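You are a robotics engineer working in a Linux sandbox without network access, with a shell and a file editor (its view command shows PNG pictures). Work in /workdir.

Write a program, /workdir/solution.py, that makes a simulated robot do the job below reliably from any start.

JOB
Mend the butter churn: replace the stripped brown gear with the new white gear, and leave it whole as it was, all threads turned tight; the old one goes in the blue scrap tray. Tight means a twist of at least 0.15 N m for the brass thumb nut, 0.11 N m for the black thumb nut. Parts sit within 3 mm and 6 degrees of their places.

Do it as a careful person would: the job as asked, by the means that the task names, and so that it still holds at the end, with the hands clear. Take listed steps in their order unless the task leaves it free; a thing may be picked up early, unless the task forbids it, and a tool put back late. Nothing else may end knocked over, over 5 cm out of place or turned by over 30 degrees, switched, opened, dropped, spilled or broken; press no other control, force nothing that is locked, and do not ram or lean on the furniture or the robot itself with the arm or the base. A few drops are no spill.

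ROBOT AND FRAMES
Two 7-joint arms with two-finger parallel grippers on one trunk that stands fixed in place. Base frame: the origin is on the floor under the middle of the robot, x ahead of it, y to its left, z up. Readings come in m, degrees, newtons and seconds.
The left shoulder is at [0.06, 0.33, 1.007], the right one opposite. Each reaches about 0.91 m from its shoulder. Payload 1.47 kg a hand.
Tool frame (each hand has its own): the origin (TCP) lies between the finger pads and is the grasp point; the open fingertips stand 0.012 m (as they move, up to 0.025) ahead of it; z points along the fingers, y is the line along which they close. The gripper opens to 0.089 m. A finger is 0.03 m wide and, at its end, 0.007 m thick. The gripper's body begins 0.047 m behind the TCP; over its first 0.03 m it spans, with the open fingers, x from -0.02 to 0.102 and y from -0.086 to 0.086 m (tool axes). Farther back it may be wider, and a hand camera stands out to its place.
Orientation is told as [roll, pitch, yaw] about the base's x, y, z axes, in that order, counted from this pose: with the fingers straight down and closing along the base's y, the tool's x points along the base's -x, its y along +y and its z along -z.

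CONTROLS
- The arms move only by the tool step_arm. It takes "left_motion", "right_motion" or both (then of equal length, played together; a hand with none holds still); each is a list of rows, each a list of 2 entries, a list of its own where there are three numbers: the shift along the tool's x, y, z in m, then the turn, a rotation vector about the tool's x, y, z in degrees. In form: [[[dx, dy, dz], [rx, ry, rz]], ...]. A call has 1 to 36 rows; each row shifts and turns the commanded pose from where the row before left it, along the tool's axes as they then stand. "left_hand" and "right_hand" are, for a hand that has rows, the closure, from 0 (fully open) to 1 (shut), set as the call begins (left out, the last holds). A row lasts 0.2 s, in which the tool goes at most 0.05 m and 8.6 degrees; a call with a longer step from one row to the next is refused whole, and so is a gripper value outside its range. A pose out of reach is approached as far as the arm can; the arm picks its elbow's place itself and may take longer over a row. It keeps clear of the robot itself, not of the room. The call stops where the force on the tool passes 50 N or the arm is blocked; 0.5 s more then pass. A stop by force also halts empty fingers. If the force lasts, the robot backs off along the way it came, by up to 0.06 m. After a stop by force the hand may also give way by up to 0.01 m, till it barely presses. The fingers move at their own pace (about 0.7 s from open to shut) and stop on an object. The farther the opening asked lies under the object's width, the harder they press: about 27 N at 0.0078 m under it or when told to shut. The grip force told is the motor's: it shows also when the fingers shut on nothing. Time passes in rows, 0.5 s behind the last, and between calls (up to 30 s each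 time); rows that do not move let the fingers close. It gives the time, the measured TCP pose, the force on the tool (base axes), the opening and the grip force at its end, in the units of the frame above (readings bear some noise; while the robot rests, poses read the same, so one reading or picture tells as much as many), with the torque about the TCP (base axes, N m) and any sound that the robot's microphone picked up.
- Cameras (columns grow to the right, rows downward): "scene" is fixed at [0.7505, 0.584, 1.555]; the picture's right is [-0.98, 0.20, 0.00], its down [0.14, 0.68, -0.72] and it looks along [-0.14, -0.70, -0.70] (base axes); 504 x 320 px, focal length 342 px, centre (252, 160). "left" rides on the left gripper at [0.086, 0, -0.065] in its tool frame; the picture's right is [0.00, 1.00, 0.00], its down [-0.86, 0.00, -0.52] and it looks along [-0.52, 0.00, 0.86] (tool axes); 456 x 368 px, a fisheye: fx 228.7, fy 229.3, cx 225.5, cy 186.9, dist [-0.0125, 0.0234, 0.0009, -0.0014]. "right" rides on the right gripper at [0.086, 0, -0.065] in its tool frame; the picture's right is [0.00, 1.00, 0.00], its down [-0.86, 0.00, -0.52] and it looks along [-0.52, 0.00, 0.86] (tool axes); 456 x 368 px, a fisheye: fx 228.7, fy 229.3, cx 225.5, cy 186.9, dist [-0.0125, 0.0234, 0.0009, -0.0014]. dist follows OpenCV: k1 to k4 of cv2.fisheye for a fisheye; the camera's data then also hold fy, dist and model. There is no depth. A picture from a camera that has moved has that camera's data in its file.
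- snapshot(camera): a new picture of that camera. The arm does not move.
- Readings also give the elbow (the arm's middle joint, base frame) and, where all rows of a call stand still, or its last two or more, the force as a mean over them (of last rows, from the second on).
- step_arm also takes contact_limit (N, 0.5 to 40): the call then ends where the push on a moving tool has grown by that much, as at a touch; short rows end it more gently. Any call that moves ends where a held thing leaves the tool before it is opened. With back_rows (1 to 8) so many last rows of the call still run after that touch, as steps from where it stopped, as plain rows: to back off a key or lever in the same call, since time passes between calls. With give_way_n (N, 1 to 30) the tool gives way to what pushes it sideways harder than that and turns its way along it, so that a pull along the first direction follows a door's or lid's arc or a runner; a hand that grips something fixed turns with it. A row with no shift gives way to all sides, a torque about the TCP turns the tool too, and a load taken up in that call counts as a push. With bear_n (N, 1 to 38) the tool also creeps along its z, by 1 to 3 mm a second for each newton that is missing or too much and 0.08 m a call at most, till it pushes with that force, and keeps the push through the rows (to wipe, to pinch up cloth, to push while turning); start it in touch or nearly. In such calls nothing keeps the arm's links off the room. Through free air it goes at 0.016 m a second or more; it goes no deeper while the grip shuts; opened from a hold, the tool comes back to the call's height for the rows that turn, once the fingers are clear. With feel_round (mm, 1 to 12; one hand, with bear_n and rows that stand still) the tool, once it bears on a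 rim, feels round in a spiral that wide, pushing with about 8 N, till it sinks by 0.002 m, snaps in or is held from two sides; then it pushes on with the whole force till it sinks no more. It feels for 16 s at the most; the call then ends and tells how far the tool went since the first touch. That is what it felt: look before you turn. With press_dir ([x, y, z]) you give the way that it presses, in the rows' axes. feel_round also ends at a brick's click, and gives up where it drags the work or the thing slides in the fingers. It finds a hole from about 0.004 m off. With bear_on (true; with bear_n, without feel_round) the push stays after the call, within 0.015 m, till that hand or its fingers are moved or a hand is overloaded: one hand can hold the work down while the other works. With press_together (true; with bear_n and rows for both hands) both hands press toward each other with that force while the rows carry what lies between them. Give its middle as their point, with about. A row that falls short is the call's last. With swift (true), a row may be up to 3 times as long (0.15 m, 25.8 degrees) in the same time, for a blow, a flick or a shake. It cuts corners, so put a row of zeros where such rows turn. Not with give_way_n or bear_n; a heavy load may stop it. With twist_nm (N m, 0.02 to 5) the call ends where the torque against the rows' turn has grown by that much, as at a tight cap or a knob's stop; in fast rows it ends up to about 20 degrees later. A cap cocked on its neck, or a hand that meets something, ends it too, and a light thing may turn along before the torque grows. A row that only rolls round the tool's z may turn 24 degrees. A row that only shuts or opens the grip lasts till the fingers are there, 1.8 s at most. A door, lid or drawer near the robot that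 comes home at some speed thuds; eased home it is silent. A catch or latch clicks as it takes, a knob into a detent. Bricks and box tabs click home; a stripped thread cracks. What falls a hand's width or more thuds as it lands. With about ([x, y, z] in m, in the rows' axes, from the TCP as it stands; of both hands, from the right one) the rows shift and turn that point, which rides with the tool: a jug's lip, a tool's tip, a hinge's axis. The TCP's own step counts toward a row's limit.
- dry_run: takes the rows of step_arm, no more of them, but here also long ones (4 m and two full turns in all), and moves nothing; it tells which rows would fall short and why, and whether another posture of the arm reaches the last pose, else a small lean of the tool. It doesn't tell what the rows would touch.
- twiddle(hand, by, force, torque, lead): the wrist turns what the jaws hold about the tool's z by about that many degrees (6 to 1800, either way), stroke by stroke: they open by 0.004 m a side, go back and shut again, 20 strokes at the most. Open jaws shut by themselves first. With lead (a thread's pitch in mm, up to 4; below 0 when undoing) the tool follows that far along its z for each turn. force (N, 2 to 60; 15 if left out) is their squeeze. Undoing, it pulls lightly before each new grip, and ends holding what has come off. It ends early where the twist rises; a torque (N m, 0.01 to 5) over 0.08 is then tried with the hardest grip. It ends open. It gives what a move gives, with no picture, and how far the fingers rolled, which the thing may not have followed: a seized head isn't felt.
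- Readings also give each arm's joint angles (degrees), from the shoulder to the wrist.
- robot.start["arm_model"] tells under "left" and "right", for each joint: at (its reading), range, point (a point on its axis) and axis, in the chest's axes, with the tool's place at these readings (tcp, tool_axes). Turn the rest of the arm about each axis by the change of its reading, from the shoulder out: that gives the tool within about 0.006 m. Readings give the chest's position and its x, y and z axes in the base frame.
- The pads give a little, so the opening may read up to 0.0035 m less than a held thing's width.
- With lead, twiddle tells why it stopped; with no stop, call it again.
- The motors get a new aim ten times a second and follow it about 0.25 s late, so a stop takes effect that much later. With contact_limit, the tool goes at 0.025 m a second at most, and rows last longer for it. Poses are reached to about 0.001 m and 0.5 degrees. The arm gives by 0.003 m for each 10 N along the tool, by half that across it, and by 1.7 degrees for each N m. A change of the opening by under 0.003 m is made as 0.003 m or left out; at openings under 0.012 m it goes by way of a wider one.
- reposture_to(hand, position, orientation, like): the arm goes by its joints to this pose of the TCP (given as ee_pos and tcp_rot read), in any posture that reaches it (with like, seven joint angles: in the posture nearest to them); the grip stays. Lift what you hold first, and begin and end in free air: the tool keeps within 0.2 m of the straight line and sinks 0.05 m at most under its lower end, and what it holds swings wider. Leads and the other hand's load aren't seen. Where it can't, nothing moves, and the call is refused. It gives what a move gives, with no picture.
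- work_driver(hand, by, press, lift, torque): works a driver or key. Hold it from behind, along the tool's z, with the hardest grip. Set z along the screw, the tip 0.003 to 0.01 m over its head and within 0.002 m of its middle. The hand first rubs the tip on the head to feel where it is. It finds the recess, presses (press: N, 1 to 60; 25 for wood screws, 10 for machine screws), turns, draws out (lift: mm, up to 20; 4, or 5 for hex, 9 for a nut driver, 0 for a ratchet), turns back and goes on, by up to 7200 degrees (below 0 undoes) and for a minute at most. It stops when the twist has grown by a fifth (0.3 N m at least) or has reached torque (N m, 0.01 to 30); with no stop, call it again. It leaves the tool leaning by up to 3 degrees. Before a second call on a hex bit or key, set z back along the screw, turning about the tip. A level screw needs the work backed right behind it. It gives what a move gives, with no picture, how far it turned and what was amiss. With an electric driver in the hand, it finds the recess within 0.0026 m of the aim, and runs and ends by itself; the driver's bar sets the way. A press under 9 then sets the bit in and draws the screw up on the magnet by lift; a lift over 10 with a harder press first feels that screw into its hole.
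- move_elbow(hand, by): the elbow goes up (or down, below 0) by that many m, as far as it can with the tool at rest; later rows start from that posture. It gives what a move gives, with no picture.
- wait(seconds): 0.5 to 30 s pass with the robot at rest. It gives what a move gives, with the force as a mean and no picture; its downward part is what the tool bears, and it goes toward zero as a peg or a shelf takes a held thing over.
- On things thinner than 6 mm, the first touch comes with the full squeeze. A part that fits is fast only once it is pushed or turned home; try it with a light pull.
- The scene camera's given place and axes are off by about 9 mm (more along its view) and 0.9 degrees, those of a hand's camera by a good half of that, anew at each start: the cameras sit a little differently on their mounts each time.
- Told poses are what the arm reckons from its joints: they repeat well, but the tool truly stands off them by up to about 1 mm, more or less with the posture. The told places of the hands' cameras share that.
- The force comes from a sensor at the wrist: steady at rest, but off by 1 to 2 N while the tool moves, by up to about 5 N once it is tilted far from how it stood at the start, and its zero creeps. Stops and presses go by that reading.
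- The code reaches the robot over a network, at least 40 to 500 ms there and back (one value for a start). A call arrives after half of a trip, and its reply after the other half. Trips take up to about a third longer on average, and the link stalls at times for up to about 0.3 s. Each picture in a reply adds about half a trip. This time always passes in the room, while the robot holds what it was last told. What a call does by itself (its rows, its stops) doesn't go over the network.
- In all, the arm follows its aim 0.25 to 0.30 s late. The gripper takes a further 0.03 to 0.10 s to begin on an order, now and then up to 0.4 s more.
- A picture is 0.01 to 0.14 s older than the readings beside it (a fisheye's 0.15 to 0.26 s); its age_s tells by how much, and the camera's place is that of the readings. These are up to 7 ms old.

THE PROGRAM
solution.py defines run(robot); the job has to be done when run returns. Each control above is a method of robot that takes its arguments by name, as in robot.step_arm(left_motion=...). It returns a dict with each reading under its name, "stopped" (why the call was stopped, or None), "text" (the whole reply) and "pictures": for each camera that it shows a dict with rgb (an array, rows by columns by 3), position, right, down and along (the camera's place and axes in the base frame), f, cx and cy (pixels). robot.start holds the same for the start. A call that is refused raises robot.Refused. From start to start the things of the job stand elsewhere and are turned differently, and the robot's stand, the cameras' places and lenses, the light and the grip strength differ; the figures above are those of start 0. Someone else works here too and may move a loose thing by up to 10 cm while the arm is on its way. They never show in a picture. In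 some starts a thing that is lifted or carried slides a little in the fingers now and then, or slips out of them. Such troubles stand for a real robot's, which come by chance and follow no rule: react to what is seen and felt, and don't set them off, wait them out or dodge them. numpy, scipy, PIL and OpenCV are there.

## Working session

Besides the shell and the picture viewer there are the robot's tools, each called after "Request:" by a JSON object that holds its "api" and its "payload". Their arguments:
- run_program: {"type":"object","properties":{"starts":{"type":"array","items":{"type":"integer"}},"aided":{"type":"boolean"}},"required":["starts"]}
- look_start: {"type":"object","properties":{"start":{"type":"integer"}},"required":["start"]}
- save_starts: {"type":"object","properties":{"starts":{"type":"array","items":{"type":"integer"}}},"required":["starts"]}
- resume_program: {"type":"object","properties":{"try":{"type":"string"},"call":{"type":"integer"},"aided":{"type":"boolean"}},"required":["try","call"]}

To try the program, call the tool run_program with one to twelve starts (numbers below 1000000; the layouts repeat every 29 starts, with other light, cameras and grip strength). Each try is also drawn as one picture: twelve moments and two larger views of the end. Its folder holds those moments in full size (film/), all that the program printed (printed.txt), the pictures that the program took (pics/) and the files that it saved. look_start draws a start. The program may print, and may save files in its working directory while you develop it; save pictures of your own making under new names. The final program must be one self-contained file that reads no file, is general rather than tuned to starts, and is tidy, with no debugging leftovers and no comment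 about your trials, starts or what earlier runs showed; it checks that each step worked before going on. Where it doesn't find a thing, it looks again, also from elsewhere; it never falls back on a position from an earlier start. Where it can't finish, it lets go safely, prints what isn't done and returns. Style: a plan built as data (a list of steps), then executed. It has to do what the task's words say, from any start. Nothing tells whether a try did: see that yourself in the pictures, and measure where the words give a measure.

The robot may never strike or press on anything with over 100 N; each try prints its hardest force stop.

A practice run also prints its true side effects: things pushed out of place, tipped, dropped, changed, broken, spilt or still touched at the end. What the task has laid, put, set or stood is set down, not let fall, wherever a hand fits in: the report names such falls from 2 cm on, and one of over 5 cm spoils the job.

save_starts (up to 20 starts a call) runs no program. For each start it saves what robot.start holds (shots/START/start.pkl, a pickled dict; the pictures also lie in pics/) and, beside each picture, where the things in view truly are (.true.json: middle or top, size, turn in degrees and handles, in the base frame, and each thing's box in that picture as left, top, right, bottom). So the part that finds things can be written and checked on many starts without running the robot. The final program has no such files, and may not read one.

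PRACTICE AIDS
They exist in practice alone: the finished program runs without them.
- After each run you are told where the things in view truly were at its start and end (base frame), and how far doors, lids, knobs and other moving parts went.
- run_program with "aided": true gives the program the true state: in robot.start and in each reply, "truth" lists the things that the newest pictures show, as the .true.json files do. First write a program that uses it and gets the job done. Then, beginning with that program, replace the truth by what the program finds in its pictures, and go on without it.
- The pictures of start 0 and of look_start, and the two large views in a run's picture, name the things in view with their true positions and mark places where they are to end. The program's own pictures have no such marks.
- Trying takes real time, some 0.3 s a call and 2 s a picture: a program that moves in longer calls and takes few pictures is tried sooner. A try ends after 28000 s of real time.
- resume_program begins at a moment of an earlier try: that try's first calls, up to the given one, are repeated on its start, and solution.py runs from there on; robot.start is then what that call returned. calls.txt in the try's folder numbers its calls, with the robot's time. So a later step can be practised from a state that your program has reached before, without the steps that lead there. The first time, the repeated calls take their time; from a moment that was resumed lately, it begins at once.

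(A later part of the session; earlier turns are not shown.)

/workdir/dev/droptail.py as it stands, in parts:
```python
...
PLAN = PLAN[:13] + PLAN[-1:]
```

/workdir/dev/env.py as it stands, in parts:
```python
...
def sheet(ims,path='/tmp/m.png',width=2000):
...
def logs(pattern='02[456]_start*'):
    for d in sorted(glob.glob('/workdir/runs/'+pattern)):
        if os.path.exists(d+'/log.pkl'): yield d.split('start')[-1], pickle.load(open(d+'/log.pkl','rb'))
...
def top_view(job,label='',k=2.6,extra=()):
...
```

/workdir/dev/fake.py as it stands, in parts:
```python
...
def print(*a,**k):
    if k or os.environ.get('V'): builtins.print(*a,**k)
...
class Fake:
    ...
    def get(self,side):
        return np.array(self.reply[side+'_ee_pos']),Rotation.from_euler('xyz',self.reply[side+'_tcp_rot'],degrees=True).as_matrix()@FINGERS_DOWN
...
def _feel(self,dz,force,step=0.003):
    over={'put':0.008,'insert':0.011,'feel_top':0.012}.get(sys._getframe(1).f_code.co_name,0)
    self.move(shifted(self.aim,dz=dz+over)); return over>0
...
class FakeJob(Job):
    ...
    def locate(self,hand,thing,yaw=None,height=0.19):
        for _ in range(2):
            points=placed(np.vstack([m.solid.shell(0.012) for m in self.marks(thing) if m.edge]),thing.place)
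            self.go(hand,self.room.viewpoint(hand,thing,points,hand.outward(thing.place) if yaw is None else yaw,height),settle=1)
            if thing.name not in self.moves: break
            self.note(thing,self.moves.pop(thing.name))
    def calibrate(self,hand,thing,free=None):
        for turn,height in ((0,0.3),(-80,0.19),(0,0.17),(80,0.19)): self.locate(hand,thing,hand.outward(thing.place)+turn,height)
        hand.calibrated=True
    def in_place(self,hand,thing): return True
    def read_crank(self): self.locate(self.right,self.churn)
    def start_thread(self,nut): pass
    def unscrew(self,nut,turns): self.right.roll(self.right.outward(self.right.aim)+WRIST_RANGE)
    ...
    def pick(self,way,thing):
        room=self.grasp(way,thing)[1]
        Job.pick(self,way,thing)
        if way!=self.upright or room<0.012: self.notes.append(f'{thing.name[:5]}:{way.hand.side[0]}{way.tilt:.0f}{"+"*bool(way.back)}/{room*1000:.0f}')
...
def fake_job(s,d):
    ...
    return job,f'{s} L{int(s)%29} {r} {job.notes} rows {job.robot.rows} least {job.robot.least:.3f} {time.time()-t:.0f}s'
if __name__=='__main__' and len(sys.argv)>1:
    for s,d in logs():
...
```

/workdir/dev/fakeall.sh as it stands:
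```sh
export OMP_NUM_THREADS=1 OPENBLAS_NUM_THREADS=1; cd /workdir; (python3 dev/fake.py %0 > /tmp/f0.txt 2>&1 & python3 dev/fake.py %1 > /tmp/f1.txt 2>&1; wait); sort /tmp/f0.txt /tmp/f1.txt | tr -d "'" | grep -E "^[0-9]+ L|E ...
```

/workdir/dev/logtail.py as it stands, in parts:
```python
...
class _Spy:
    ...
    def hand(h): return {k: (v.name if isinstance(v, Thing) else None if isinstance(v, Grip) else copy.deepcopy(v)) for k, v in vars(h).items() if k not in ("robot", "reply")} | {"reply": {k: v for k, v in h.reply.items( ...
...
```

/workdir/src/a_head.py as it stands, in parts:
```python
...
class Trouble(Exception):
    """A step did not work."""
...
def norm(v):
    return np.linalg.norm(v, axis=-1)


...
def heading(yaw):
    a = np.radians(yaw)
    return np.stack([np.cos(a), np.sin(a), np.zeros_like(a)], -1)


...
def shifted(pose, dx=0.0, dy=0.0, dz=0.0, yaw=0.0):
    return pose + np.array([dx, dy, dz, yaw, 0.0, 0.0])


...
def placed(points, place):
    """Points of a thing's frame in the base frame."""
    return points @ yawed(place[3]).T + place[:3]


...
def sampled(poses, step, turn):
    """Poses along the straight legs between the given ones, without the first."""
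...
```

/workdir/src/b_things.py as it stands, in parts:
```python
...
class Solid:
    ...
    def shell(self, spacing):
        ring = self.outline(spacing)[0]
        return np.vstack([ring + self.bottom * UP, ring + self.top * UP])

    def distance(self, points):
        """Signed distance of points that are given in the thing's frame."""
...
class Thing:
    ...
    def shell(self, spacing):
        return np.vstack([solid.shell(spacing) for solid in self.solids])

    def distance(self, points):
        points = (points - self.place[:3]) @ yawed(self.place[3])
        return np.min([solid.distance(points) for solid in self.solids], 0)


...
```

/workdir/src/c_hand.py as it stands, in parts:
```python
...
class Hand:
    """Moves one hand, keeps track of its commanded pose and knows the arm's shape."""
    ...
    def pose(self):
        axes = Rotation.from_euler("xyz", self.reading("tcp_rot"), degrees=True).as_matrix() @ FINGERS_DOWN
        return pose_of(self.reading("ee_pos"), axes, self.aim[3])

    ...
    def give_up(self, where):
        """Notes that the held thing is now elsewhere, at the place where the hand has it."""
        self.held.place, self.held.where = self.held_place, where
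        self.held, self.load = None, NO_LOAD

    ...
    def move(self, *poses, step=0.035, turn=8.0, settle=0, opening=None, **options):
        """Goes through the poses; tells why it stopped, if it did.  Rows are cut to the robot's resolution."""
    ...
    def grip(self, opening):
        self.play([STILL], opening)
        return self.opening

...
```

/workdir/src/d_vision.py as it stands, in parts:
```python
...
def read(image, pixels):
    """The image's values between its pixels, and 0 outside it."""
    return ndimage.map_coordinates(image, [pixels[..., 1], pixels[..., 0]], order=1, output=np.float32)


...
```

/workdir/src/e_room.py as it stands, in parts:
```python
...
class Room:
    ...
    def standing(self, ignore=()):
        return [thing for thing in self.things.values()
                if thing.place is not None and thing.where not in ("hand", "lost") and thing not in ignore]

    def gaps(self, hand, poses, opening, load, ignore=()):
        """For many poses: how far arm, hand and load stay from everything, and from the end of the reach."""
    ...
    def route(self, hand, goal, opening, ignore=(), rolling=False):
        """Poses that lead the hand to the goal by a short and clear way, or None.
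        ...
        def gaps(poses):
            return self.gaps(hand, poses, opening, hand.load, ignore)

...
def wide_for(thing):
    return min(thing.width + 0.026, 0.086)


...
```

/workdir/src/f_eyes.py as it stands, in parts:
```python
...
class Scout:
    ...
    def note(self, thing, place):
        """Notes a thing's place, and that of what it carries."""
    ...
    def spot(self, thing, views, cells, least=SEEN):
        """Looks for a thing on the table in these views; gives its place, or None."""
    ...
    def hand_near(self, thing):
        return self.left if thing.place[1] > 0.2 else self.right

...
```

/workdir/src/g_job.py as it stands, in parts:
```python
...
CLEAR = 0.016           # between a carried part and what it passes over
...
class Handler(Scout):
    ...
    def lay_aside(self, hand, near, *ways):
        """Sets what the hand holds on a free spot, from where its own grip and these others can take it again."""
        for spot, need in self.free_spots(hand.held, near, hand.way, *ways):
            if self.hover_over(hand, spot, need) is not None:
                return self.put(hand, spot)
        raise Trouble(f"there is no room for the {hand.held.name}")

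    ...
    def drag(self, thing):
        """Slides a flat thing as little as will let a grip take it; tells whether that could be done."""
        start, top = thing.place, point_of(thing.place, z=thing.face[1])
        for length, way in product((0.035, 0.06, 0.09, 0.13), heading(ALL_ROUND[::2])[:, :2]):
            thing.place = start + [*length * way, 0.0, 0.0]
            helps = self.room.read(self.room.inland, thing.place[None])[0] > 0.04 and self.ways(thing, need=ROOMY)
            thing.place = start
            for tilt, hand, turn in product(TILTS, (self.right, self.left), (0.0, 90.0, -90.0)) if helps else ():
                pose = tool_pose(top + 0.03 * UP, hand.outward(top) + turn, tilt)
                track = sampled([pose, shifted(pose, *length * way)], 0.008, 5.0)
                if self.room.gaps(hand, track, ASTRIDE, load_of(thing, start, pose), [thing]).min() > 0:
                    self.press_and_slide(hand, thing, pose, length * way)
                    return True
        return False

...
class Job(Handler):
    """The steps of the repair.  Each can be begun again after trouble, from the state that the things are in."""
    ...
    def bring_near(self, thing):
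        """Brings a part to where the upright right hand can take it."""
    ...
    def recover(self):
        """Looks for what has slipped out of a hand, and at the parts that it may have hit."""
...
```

```bash
cd /workdir && cat > dev/upsets.py <<'E'
# planner-level test: parts that are moved or fall.  usage: upsets.py MODE N [PART]
import os; os.environ['OMP_NUM_THREADS']=os.environ['OPENBLAS_NUM_THREADS']='1'
__name__='x'; exec(open('/workdir/dev/fake.py').read()); __name__='__main__'
from multiprocessing import Pool
cv2.setNumThreads(1)
def free(job,thing,place,gap):
    pts=placed(thing.shell(0.008),place)
    return job.room.read(job.room.inland,place[None])[0]>0.015 and all(o.distance(pts).min()>gap for o in job.room.standing([thing]) if o.where!='churn')
class UpsetJob(FakeJob):
    upset=None; lying=None; info=''
    def locate(self,hand,thing,yaw=None,height=0.19):
        u=self.upset
        if u and u[0]=='move' and u[1]==thing.name and thing.where=='table':
            self.upset=None
            for _ in range(50):
                p=thing.place+np.r_[self.rng.uniform(0.055,0.1)*heading(self.rng.uniform(0,360))[:2],0,0]
                if free(self,thing,p,0.03) and min(norm(p[:2]-h.shoulder[:2]) for h in (self.left,self.right))<max(0.8,min(norm(thing.place[:2]-h.shoulder[:2]) for h in (self.left,self.right))):
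                    self.moves[thing.name]=p; self.info=f'moved to {p[:2].round(3)}'; break
        return FakeJob.locate(self,hand,thing,yaw,height)
    def go(self,hand,goal,opening=None,ignore=(),settle=0):
        u=self.upset; thing=hand.held
        if u and u[0]=='fall' and thing and u[1]==thing.name and norm(goal[:3]-hand.aim[:3])>0.06 and self.rng.random()<0.7:
            self.upset=None
            path=self.room.route(hand,goal,hand.opening,ignore); poses=sampled([hand.aim,*path],0.01,4.0); k=self.rng.integers(0,len(poses))
            hand.move(*poses[:k:3],poses[k]); at=hand.held_place; h=at[2]-0.74
            hand.move(poses[min(k+5,len(poses)-1)]); hand.give_up('lost'); hand.grip(wide_for(thing))
            lying=bool(thing.lies) and self.rng.random()<min(0.6,4*h)
            for n in range(200):
                p=np.r_[at[:2]+self.rng.normal(0,0.005+0.15*h+0.001*n,2),0.74,self.rng.uniform(0,360)]
                if free(self,thing,p,0.003+0.012*lying): break
            self.true=p; self.lying=thing.lies[0] if lying else None
            self.info=f"fell to {p[:2].round(3)} {'lying %.0f'%p[3] if lying else 'flat'}"
            raise Trouble('slip')
        return FakeJob.go(self,hand,goal,opening,ignore,settle)
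    def retrieve(self,thing):
        if self.true is not None: thing.place,self.true=self.true,None
        return FakeJob.retrieve(self,thing)
    def lie_of(self,thing):
        self.locate(self.hand_near(thing),thing,height=0.16); return self.lying,thing.place.copy()
    def tip_back(self,thing,place):
        self.tilt0=None; r=FakeJob.tip_back(self,thing,place)
        if self.tilt0 is not None and self.tilt1-self.tilt0>50: self.lying=None
        self.notes.append(f'tip{self.tilt0}>{self.tilt1}'); return r
    def come_down(self,hand,thing,pose,distance):
        FakeJob.come_down(self,hand,thing,pose,distance); self.tilt0=round(float(-pose[4:]@heading(pose[3])[:2])); self.robot.width=max(thing.width*0.6,0.02)
    def put(self,hand,place,where='table'):
        self.tilt1=hand.way.tilt; FakeJob.put(self,hand,place,where)
    true=None
_grip=Hand.grip
def _g(self,opening): return _grip(self,opening if opening>0 else self.robot.width)
Hand.grip=_g
def _feel(self,dz,force,step=0.003):
    f=sys._getframe(1).f_code.co_name
    over={'put':-dz-(self.held.slack+CLEAR if self.held else 0),'insert':0.011,'feel_top':0.012,'press_and_slide':0.01}.get(f,0)
    self.move(shifted(self.aim,dz=dz+over)); return over>0
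Hand.feel=_feel
def steps(job,entries):
    for title,step,*a in entries:
        errs=[]
        for _ in range(4):
            try: job.recover(); getattr(UpsetJob,step.__name__)(job,*a); break
            except Trouble as e: errs.append(str(e))
        else: return f'{title}: {errs[-1]}'
def one(a):
    s,d=a; job=fake_job(s,d); job.__class__=UpsetJob; job.calibrate(job.right,job.churn); out=[]
    for i,entry in list(enumerate(PLAN))[3:]:
        if len(entry)>2 and (len(sys.argv)<4 or sys.argv[3] in entry[2]) and (MODE=='fall' or i>=7):
            for n in range(N):
                j=copy.deepcopy(job); j.rng=np.random.default_rng([int(s),i,n]); j.upset=(MODE,entry[2]); j.notes=[]; t=time.time()
                later=[e for e in PLAN[i+1:] if e[2:]==entry[2:]]
                try: err=steps(j,[entry]); 
                except Exception: err=traceback.format_exc()
                if not err and later and not j.upset:
                    k=PLAN.index(later[0])
                    try: err=steps(j,PLAN[i+1:k+1] if N<0 else [later[0]] if False else [e for e in PLAN[i+1:k+1]][-1:]) if False else probe(j,entry[2])
                    except Exception: err=traceback.format_exc()
                if not err and j.churn_home is not None:
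                    err=steps(j,[('restore',Job.restore_churn)])
                if j.upset is None and j.info:
                    out.append((entry[2],bool(err),f'{s} step {i} n{n} {j.info} churn {j.churn.place[:2].round(2)} {j.notes and [x for x in j.notes if x[0]!="E"]} {err} {time.time()-t:.0f}s'))
                    if err: cv2.imwrite(f'/tmp/ups/{s}_{i}_{n}.png',top_view(j,f'{s} {i} {n} {entry[2]}',extra=[j.things[entry[2]].place]))
        assert not steps(job,[entry])
    return out
def probe(j,name):
    """can the part that was taken off be fetched again?"""
    for _ in range(3):
        try: j.bring_near(j.things[name]); j.pick(j.upright,j.things[name]); j.lay_aside(j.right,j.churn.place+[-0.03,-0.17,0,0]); return None
        except Trouble as e: err=f'later: {e}'
    return err
MODE,N=sys.argv[1],int(sys.argv[2]); os.system('rm -rf /tmp/ups; mkdir /tmp/ups')
with Pool(2) as P: R=sum(P.map(one,list(logs()),1),[])
open('/tmp/ups.txt','w').write('\n'.join(r[2] for r in R))
for name in sorted({r[0] for r in R}): builtins.print(name,sum(r[1] for r in R if r[0]==name),'of',sum(r[0]==name for r in R))
for r in R:
    if r[1]: builtins.print(r[2].replace("'",""))
E
python3 - <<'E'
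s=open('/workdir/dev/fake.py').read()
s=s.replace("            self.note(thing,self.moves.pop(thing.name))\n","            self.note(thing,self.moves.pop(thing.name))\n")
s=s.replace("    def in_place(self,hand,thing): return True\n","    def in_place(self,hand,thing): return True\n    def spot(self,thing,views,cells,least=0): return thing.place\n")
open('/workdir/dev/fake.py','w').write(s)
E
time timeout 570 python3 dev/upsets.py move 2 2>&1 | tail -50
```

```text
black nut 1 of 58
brass nut 2 of 58
brown gear 4 of 51
cover 4 of 56
crank 0 of 58
white gear 0 of 58
30 step 7 n0 moved to [ 0.711 -0.069] churn [ 0.7 -0.2] [] put the brown gear in the tray: the brown gear cant be brought where it has to go 2s
30 step 12 n0 moved to [ 0.811 -0.269] churn [ 0.7  -0.21] [] screw on the brass nut: the brass nut cant be brought where it has to go 20s
30 step 14 n1 moved to [ 0.717 -0.062] churn [ 0.7  -0.21] [] screw on the black nut: the right hand has no clear way 3s
33 step 12 n0 moved to [ 0.552 -0.433] churn [ 0.67 -0.25] [] screw on the brass nut: the right hand has no clear way 4s
40 step 7 n1 moved to [0.595 0.003] churn [ 0.61 -0.13] [] put the brown gear in the tray: the brown gear cant be brought where it has to go 2s
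44 step 10 n1 moved to [ 0.79  -0.268] churn [ 0.65 -0.17] [] fit the cover: the cover cant be brought where it has to go 7s
49 step 7 n1 moved to [ 0.687 -0.246] churn [ 0.69 -0.13] [brown:r31/11] put the brown gear in the tray: the right hand has no clear way 11s
50 step 10 n1 moved to [ 0.626 -0.674] churn [ 0.69 -0.17] [] fit the cover: the cover cant be brought where it has to go 5s
53 step 7 n0 moved to [0.704 0.08 ] churn [ 0.66 -0.05] [] put the brown gear in the tray: the brown gear cant be brought where it has to go 3s
55 step 10 n1 moved to [ 0.739 -0.554] churn [ 0.72 -0.25] [] fit the cover: the cover cant be brought where it has to go 6s
56 step 10 n0 moved to [ 0.758 -0.663] churn [ 0.66 -0.23] [] fit the cover: the cover cant be brought where it has to go 5s
real	7m24.067s
user	13m46.032s
sys	0m4.245s
```

```bash
cd /workdir && python3 - <<'E'
exec(open('/workdir/dev/env.py').read())
sheet([cv2.imread(f) for f in sorted(glob.glob('/tmp/ups/*.png'))],'/tmp/m.png',2000)
E
```

```text
(no output)
```

View /tmp/m.png

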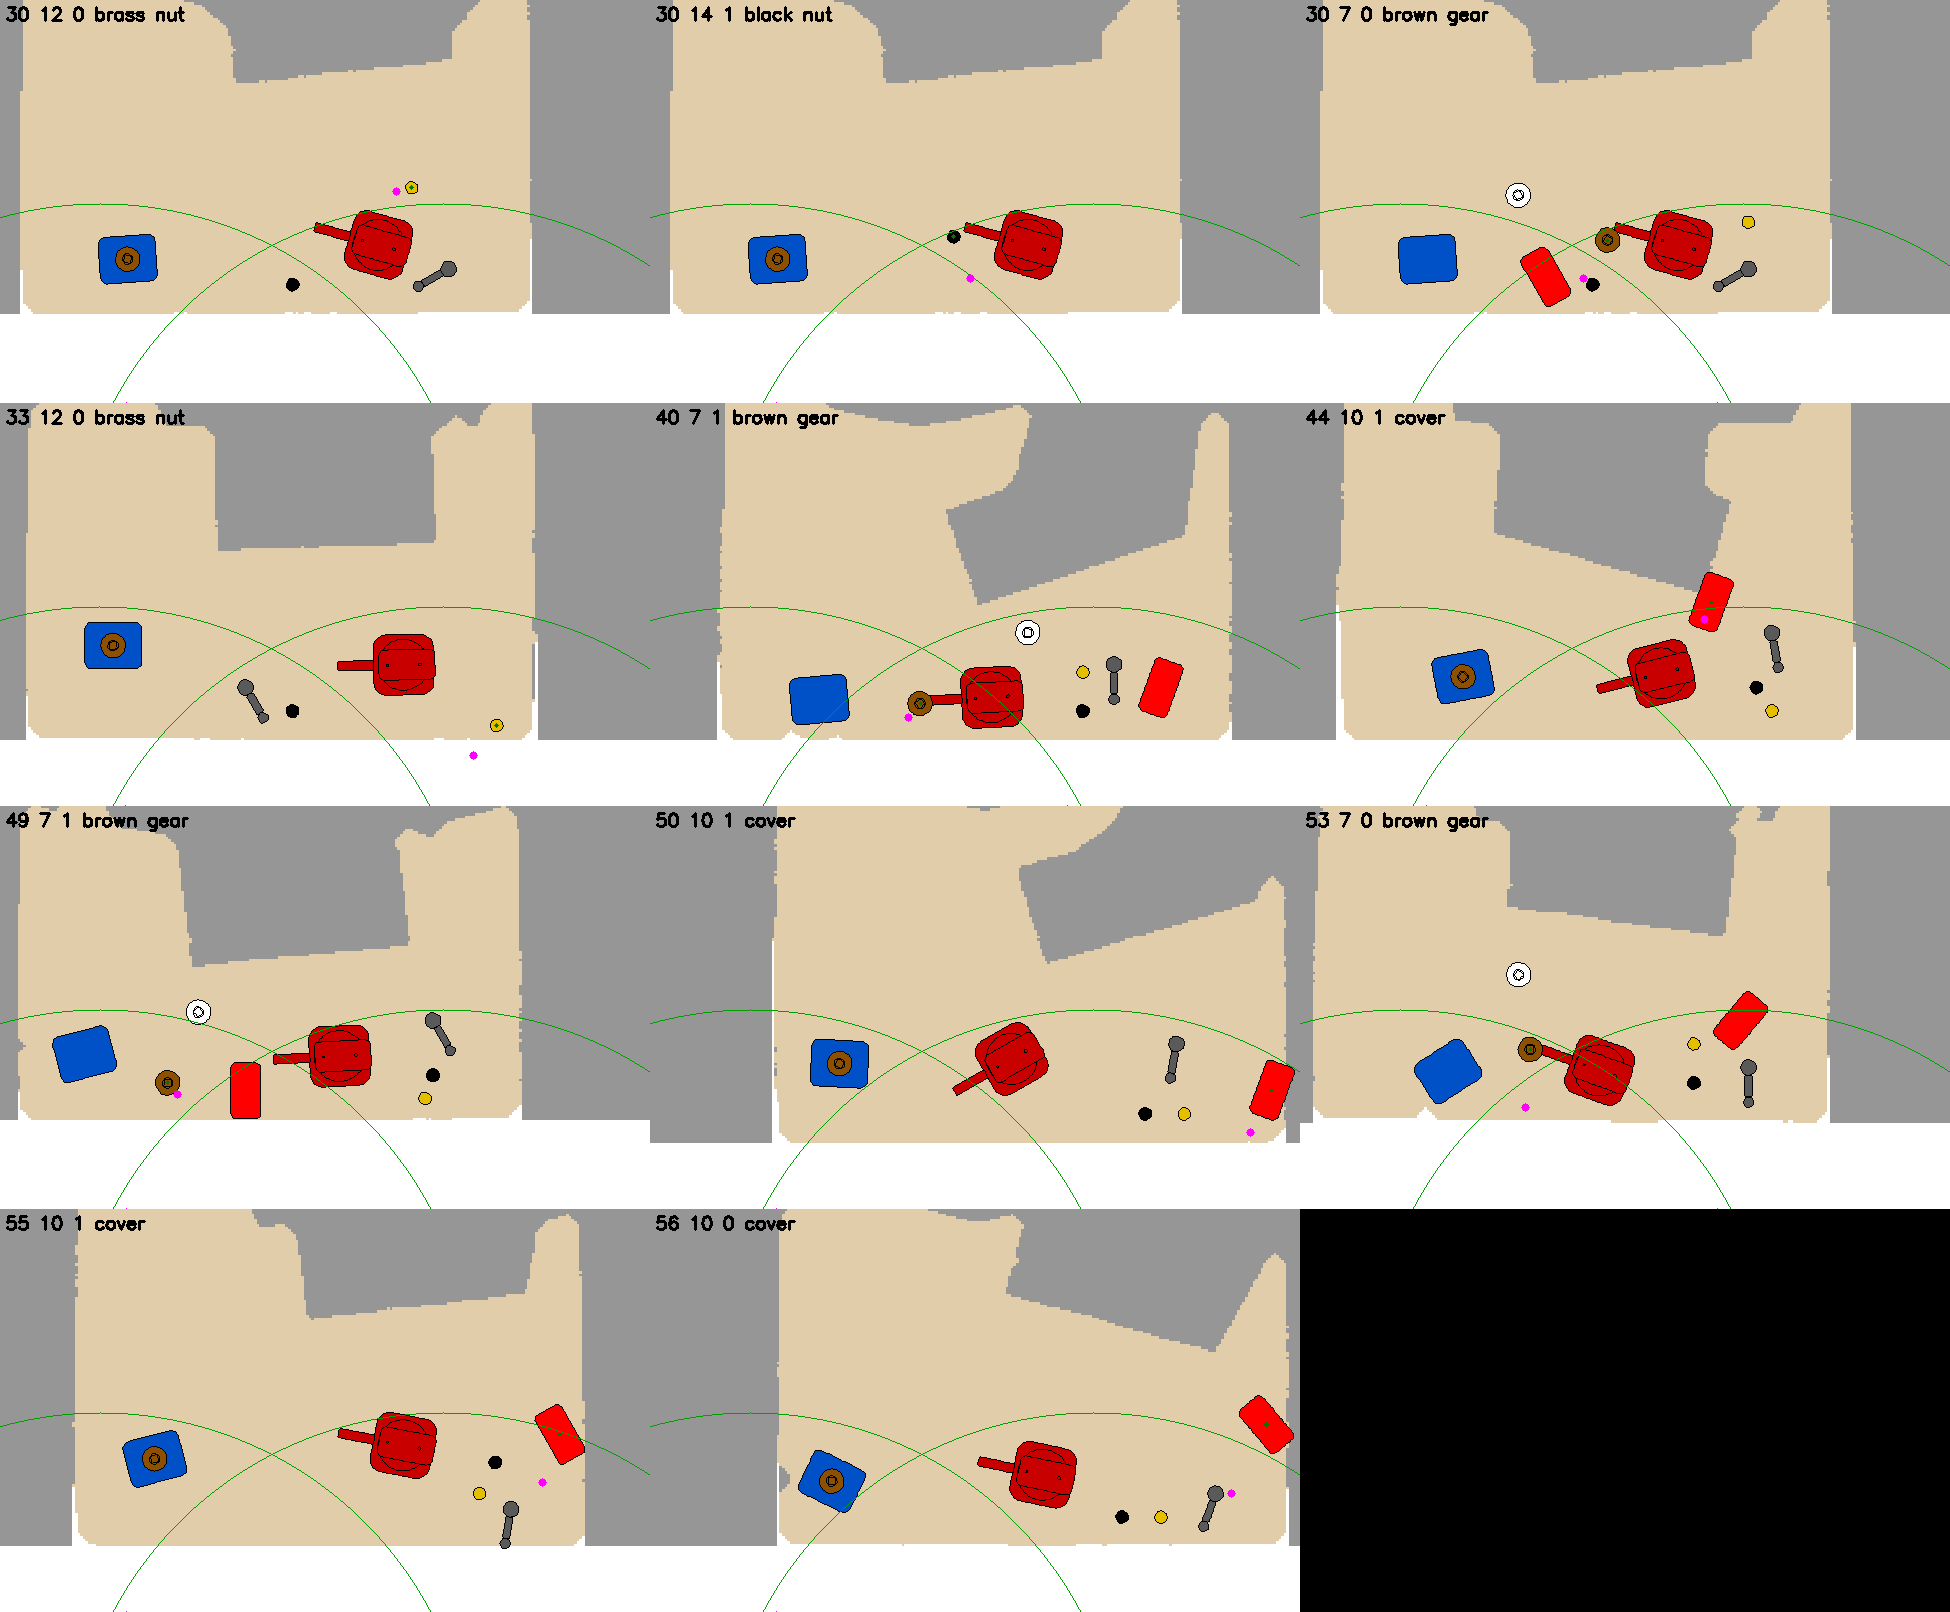

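```bash
cd /workdir && cp /tmp/ups.txt /tmp/ups_move.txt; (time python3 dev/upsets.py fall 1) > /tmp/fall.txt 2>&1; cut -c1-230 /tmp/fall.txt
```

```text
black nut 5 of 39
brass nut 4 of 39
brown gear 3 of 26
cover 3 of 40
crank 5 of 39
white gear 1 of 25
31 step 3 n0 fell to [ 0.616 -0.366] lying 265 churn [ 0.72 -0.35] [tip55>55.0, tip0>0.0, tip0>0.0, tip0>0.0, tip0>0.0, tip0>0.0, tip0>0.0, tip0>0.0, tip0>0.0, tip0>0.0, tip0>0.0, tip0>0.0, tip0>0.0, tip0>0.0, tip0>0.0, tip0>0.0, 
32 step 12 n0 fell to [ 0.673 -0.072] lying 291 churn [ 0.62 -0.15] [] screw on the brass nut: the brass nut lies out of reach 1s
33 step 5 n0 fell to [ 0.551 -0.18 ] lying 225 churn [ 0.67 -0.25] [tip0>0.0, tip0>0.0, tip0>0.0, tip0>0.0, tip0>0.0, tip0>0.0, tip0>0.0, tip0>0.0, tip0>0.0, tip0>0.0, tip0>0.0, tip0>0.0, tip0>0.0, tip0>0.0, tip0>0.0, tip0>0.0, ti
33 step 6 n0 fell to [ 0.574 -0.201] flat churn [ 0.67 -0.25] [cover:r45/28, cover:r38/25, cover:r38/25] later: the right hand cant get at the cover 8s
33 step 7 n0 fell to [ 0.655 -0.346] flat churn [ 0.67 -0.25] [] put the brown gear in the tray: the brown gear cant be brought where it has to go 1s
35 step 3 n0 fell to [ 0.826 -0.255] lying 221 churn [ 0.7  -0.23] [] take off the black nut: the black nut lies out of reach 2s
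35 step 14 n0 fell to [ 0.808 -0.253] lying 169 churn [ 0.7  -0.23] [] screw on the black nut: the black nut lies out of reach 1s
37 step 8 n0 fell to [ 0.728 -0.02 ] lying 209 churn [ 0.66 -0.13] [white:l8/30, tip16>16.0, tip8>8.0, tip0>60.0] fit the white gear: the left hand has no clear way 16s
37 step 13 n0 fell to [ 0.782 -0.115] flat churn [ 0.66 -0.13] [] fit the crank: the crank cant be brought where it has to go 7s
41 step 4 n0 fell to [ 0.655 -0.451] flat churn [ 0.69 -0.35] [] later: the crank cant be brought where it has to go 10s
42 step 12 n0 fell to [ 0.634 -0.212] lying 355 churn [ 0.67 -0.08] [tip0>0.0, tip-15>60.0] screw on the brass nut: the right hand has no clear way 10s
42 step 14 n0 fell to [ 0.632 -0.162] flat churn [ 0.67 -0.08] [black:r0/4] screw on the black nut: the right hand has no clear way 8s
43 step 14 n0 fell to [ 0.628 -0.263] flat churn [ 0.67 -0.19] [] screw on the black nut: the black nut cant be brought where it has to go 19s
44 step 13 n0 fell to [ 0.762 -0.174] lying 278 churn [ 0.65 -0.17] [] fit the crank: the crank lies out of reach 1s
45 step 5 n0 fell to [ 0.694 -0.253] lying 133 churn [ 0.68 -0.15] [] take off the brass nut: the brass nut lies out of reach 2s
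45 step 7 n0 fell to [ 0.655 -0.237] flat churn [ 0.68 -0.15] [] put the brown gear in the tray: the brown gear cant be brought where it has to go 2s
46 step 10 n0 fell to [ 0.7   -0.328] flat churn [ 0.72 -0.2 ] [] fit the cover: the cover cant be brought where it has to go 8s
47 step 4 n0 fell to [ 0.698 -0.336] lying 332 churn [ 0.7  -0.23] [] take off the crank: the crank lies out of reach 1s
47 step 7 n0 fell to [ 0.647 -0.323] flat churn [ 0.7  -0.23] [] put the brown gear in the tray: the brown gear cant be brought where it has to go 1s
48 step 10 n0 fell to [ 0.763 -0.18 ] flat churn [ 0.68 -0.28] [] fit the cover: the cover cant be brought where it has to go 7s
52 step 4 n0 fell to [ 0.667 -0.205] flat churn [ 0.65 -0.13] [] later: the crank cant be brought where it has to go 8s

real	9m6.671s
user	17m28.671s
sys	0m3.812s
```

```bash
cd /workdir && python3 - <<'E'
s=open('dev/upsets.py').read()
s=s.replace("        if len(entry)>2 and (len(sys.argv)<4 or sys.argv[3] in entry[2]) and (MODE=='fall' or i>=7):\n            for n in range(N):\n",
"        if len(entry)>2 and (MODE=='fall' or i>=7):\n            for n in range(N):\n                if CASES and f'{s}/{KEY[entry[1:]]}/{n}' not in CASES: continue\n")
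s=s.replace("[int(s),i,n]","[int(s),KEY[entry[1:]],n]").replace("f'{s} step {i} n{n} ","f'{s}/{KEY[entry[1:]]}/{n} ")
s=s.replace("MODE,N=sys.argv[1],int(sys.argv[2]);","""KEY={(Job.remove,'black nut'):3,(Job.remove,'crank'):4,(Job.remove,'brass nut'):5,(Job.remove,'cover'):6,(Job.scrap,'brown gear'):7,(Job.install,'white gear'):8,(Job.install,'cover'):10,(Job.install,'brass nut'):12,(Job.install,'crank'):13,(Job.install,'black nut'):14}
CASES=sys.argv[3:]; MODE,N=sys.argv[1],int(sys.argv[2]);""")
s=s.replace("list(logs()),1)","[a for a in logs() if not CASES or any(c.startswith(a[0]+'/') for c in CASES)],1)")
s=s.replace("            except Trouble as e: errs.append(str(e))\n","""            except Trouble as e:
                errs.append(str(e))
                if os.environ.get('W'): builtins.print('   ',job.info,e,'>'.join(f.name for f in traceback.extract_tb(e.__traceback__)[1:] if f.name!='go'),getattr(job,'why',''))
""")
s=s.replace("        return FakeJob.go(self,hand,goal,opening,ignore,settle)\n","""        try: return FakeJob.go(self,hand,goal,opening,ignore,settle)
        except Trouble:
            self.why=('route' if self.room.route(hand,goal,max(hand.opening,opening or 0),ignore) is None else 'elbow',hand.aim.round(2),goal.round(2),self.room.gaps(hand,np.array([hand.aim,goal]),max(hand.opening,opening or 0),hand.load,ignore)); raise
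""")
s=s.replace("    if r[1]: builtins","    if r[1] or CASES: builtins").replace("""[x for x in j.notes if x[0]!="E"]}""","""[x for x in j.notes if x[0]!="E"][:7]}""")
open('dev/upsets.py','w').write(s)
E
W=1 python3 dev/upsets.py move 2 30/14/1 33/12/0 49/7/1 2>&1 | cut -c1-290 | uniq | head -20; W=1 python3 dev/upsets.py fall 1 37/8/0 42/12/0 42/14/0 2>&1 | cut -c1-290 | grep -v slip | uniq | head -16
```

```text
    moved to [ 0.717 -0.062] the right hand can't get at the black nut install>pick>pick 
    moved to [ 0.717 -0.062] the right hand has no clear way install>bring_near>drag>press_and_slide ('route', array([  0.64,  -0.09,   0.9 , 210.  ,  -0.05,   0.01]), array([  0.72,  -0.06,   0.8 , 202.23,  35.18,  14.38]), array([0.0288, 0.0045]))
    moved to [ 0.717 -0.062] the right hand has no clear way install>bring_near>drag>press_and_slide ('route', array([  0.64,  -0.09,   0.91, 210.  ,  -0.05,   0.01]), array([  0.72,  -0.06,   0.8 , 202.23,  35.18,  14.38]), array([0.0406, 0.0045]))
    moved to [ 0.717 -0.062] the right hand has no clear way install>bring_near>drag>press_and_slide ('route', array([  0.64,  -0.09,   0.93, 210.  ,  -0.05,   0.01]), array([  0.72,  -0.06,   0.8 , 202.23,  35.18,  14.38]), array([0.05  , 0.0045]))
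    moved to [ 0.552 -0.433] the right hand can't get at the brass nut install>pick>pick 
    moved to [ 0.552 -0.433] the right hand has no clear way install>bring_near>hand_on>pick>pick>locate>locate ('elbow', array([  0.49,  -0.4 ,   0.83, 147.52,  23.51,  -4.94]), array([  0.49,  -0.39,   0.82, 140.  ,  23.49,  -4.93]), array([-0.0016,  0.0379]))
    moved to [ 0.552 -0.433] the right hand has no clear way install>bring_near>hand_on>pick>pick>locate>locate ('elbow', array([  0.49,  -0.4 ,   0.85, 147.52,  23.51,  -4.94]), array([  0.49,  -0.39,   0.82, 140.  ,  23.49,  -4.93]), array([0.0009, 0.0379]))
    moved to [ 0.552 -0.433] the right hand has no clear way install>bring_near>hand_on>pick>pick>come_down>come_down ('elbow', array([  0.49,  -0.39,   0.83, 140.02,  23.51,  -4.94]), array([  0.54,  -0.42,   0.79, 140.  ,  29.11, -24.43]), array([0.0019, 0.0233]))
    moved to [ 0.687 -0.246] the left hand can't get at the brown gear scrap>pick>pick 
    moved to [ 0.687 -0.246] the right hand has no clear way scrap>locate>locate ('elbow', array([  0.39,   0.28,   1.13, 180.01,   0.02,   0.04]), array([  0.63,   0.36,   0.91, 182.72,   0.  ,   0.  ]), array([0.05  , 0.0467]))
black nut 1 of 1
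brass nut 1 of 1
brown gear 1 of 1
30/14/1 moved to [ 0.717 -0.062] churn [ 0.7  -0.21] [] screw on the black nut: the right hand has no clear way 6s
33/12/0 moved to [ 0.552 -0.433] churn [ 0.67 -0.25] [] screw on the brass nut: the right hand has no clear way 4s
49/7/1 moved to [ 0.687 -0.246] churn [ 0.69 -0.13] [brown:r31/11] put the brown gear in the tray: the right hand has no clear way 14s
    fell to [ 0.634 -0.212] lying 355 the right hand has no clear way install>insert ('elbow', array([  0.63,  -0.25,   0.81, 100.01,  -0.01,  -0.03]), array([  0.66,  -0.05,   0.97, 360.01,   0.  ,   0.  ]), array([0.05  , 0.0176]))
    fell to [ 0.634 -0.212] lying 355 the right hand has no clear way install>insert ('elbow', array([  0.64,  -0.25,   0.81, 100.01,  -0.01,  -0.03]), array([  0.66,  -0.05,   0.97, 360.01,   0.  ,   0.  ]), array([0.0431, 0.0176]))
    fell to [ 0.634 -0.212] lying 355 the right hand has no clear way install>insert ('elbow', array([  0.64,  -0.25,   0.81, 100.01,  -0.01,  -0.03]), array([  0.66,  -0.05,   0.97, 360.01,   0.  ,   0.  ]), array([0.043 , 0.0176]))
    fell to [ 0.632 -0.162] flat the right hand has no clear way install>insert ('elbow', array([  0.63,  -0.2 ,   0.81, 119.96,   0.02,   0.04]), array([  0.68,  -0.11,   1.01, 354.55,   0.  ,   0.  ]), array([0.0066, 0.0176]))
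    fell to [ 0.632 -0.162] flat the right hand has no clear way install>insert ('elbow', array([ 0.64, -0.25,  0.81, 99.96,  0.02,  0.04]), array([  0.68,  -0.11,   1.01, 354.55,   0.  ,   0.  ]), array([0.0399, 0.0176]))
black nut 1 of 1
brass nut 1 of 1
white gear 1 of 1
37/8/0 fell to [ 0.728 -0.02 ] lying 209 churn [ 0.66 -0.13] [white:l8/30, tip16>16.0, tip8>8.0, tip0>60.0] fit the white gear: the left hand has no clear way 23s
42/12/0 fell to [ 0.634 -0.212] lying 355 churn [ 0.67 -0.08] [tip0>0.0, tip-15>60.0] screw on the brass nut: the right hand has no clear way 11s
42/14/0 fell to [ 0.632 -0.162] flat churn [ 0.67 -0.08] [black:r0/4] screw on the black nut: the right hand has no clear way 9s
```

```bash
cd /workdir && ls -la . src dev && wc -l src/*.py && cat dev/build.py
```

```text
.:
total 124
drwxr-xr-x   8 agent agent  4096 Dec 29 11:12 .
drwxr-xr-x  22 root  root   4096 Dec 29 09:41 ..
drwxr-xr-x   2 agent agent  4096 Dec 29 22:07 dev
drwxr-xr-x   2 agent agent  4096 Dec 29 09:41 pics
drwxr-xr-x 157 agent agent  4096 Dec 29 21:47 runs
drwxr-xr-x  31 agent agent  4096 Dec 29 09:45 shots
-rw-r--r--   1 agent agent 91116 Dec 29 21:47 solution.py
drwxr-xr-x   2 agent agent  4096 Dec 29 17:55 src
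drwxr-xr-x   3 agent agent  4096 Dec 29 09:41 start0

dev:
total 132
drwxr-xr-x 2 agent agent 4096 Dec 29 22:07 .
drwxr-xr-x 8 agent agent 4096 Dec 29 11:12 ..
-rw-r--r-- 1 agent agent 2164 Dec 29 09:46 base.py
-rw-r--r-- 1 agent agent  234 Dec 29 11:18 build.py
-rw-r--r-- 1 agent agent 1607 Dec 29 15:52 carries.py
-rw-r--r-- 1 agent agent  745 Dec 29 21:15 check.py
-rw-r--r-- 1 agent agent 2237 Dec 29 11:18 collect1.py
-rw-r--r-- 1 agent agent 1285 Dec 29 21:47 droptail.py
-rw-r--r-- 1 agent agent 1709 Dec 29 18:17 elbows.py
-rw-r--r-- 1 agent agent 3714 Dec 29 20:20 env.py
-rw-r--r-- 1 agent agent 5115 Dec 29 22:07 fake.py
-rw-r--r-- 1 agent agent  232 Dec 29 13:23 fakeall.sh
-rw-r--r-- 1 agent agent  908 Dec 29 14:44 inserts.py
-rw-r--r-- 1 agent agent 1424 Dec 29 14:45 inserts2.py
-rw-r--r-- 1 agent agent 1628 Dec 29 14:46 inserts3.py
-rw-r--r-- 1 agent agent 1034 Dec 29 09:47 kin.py
-rw-r--r-- 1 agent agent  843 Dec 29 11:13 layouts.py
-rw-r--r-- 1 agent agent 4733 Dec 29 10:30 lib.py
-rw-r--r-- 1 agent agent  536 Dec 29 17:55 lies.py
-rw-r--r-- 1 agent agent 5118 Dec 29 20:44 logtail.py
-rw-r--r-- 1 agent agent  697 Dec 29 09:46 mont.py
-rw-r--r-- 1 agent agent 1349 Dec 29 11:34 resume.py
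-rw-r--r-- 1 agent agent  720 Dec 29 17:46 resume2.py
-rw-r--r-- 1 agent agent   53 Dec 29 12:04 short.py
-rw-r--r-- 1 agent agent  733 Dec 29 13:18 slides.py
-rw-r--r-- 1 agent agent  436 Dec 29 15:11 sub.py
-rwxr-xr-x 1 agent agent  351 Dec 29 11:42 tr.sh
-rw-r--r-- 1 agent agent 6918 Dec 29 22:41 upsets.py
-rw-r--r-- 1 agent agent 1698 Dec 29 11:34 x1.py

src:
total 108
drwxr-xr-x 2 agent agent  4096 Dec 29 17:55 .
drwxr-xr-x 8 agent agent  4096 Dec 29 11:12 ..
-rw-r--r-- 1 agent agent  3707 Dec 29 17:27 a_head.py
-rw-r--r-- 1 agent agent  6669 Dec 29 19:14 b_things.py
-rw-r--r-- 1 agent agent 13051 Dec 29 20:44 c_hand.py
-rw-r--r-- 1 agent agent 10243 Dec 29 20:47 d_vision.py
-rw-r--r-- 1 agent agent 10244 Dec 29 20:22 e_room.py
-rw-r--r-- 1 agent agent  9266 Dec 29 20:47 f_eyes.py
-rw-r--r-- 1 agent agent 29833 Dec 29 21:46 g_job.py
-rw-r--r-- 1 agent agent  1686 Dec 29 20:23 h_run.py
  126 src/a_head.py
  136 src/b_things.py
  238 src/c_hand.py
  191 src/d_vision.py
  173 src/e_room.py
  178 src/f_eyes.py
  598 src/g_job.py
   44 src/h_run.py
 1684 total
import sys,glob
parts=sys.argv[1:]
src=''.join(open(f).read().rstrip('\n')+'\n\n\n' for f in parts).rstrip('\n')+'\n'
open('/workdir/solution.py','w').write(src)
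compile(src,'solution.py','exec'); print(len(src.splitlines()),'lines')
```

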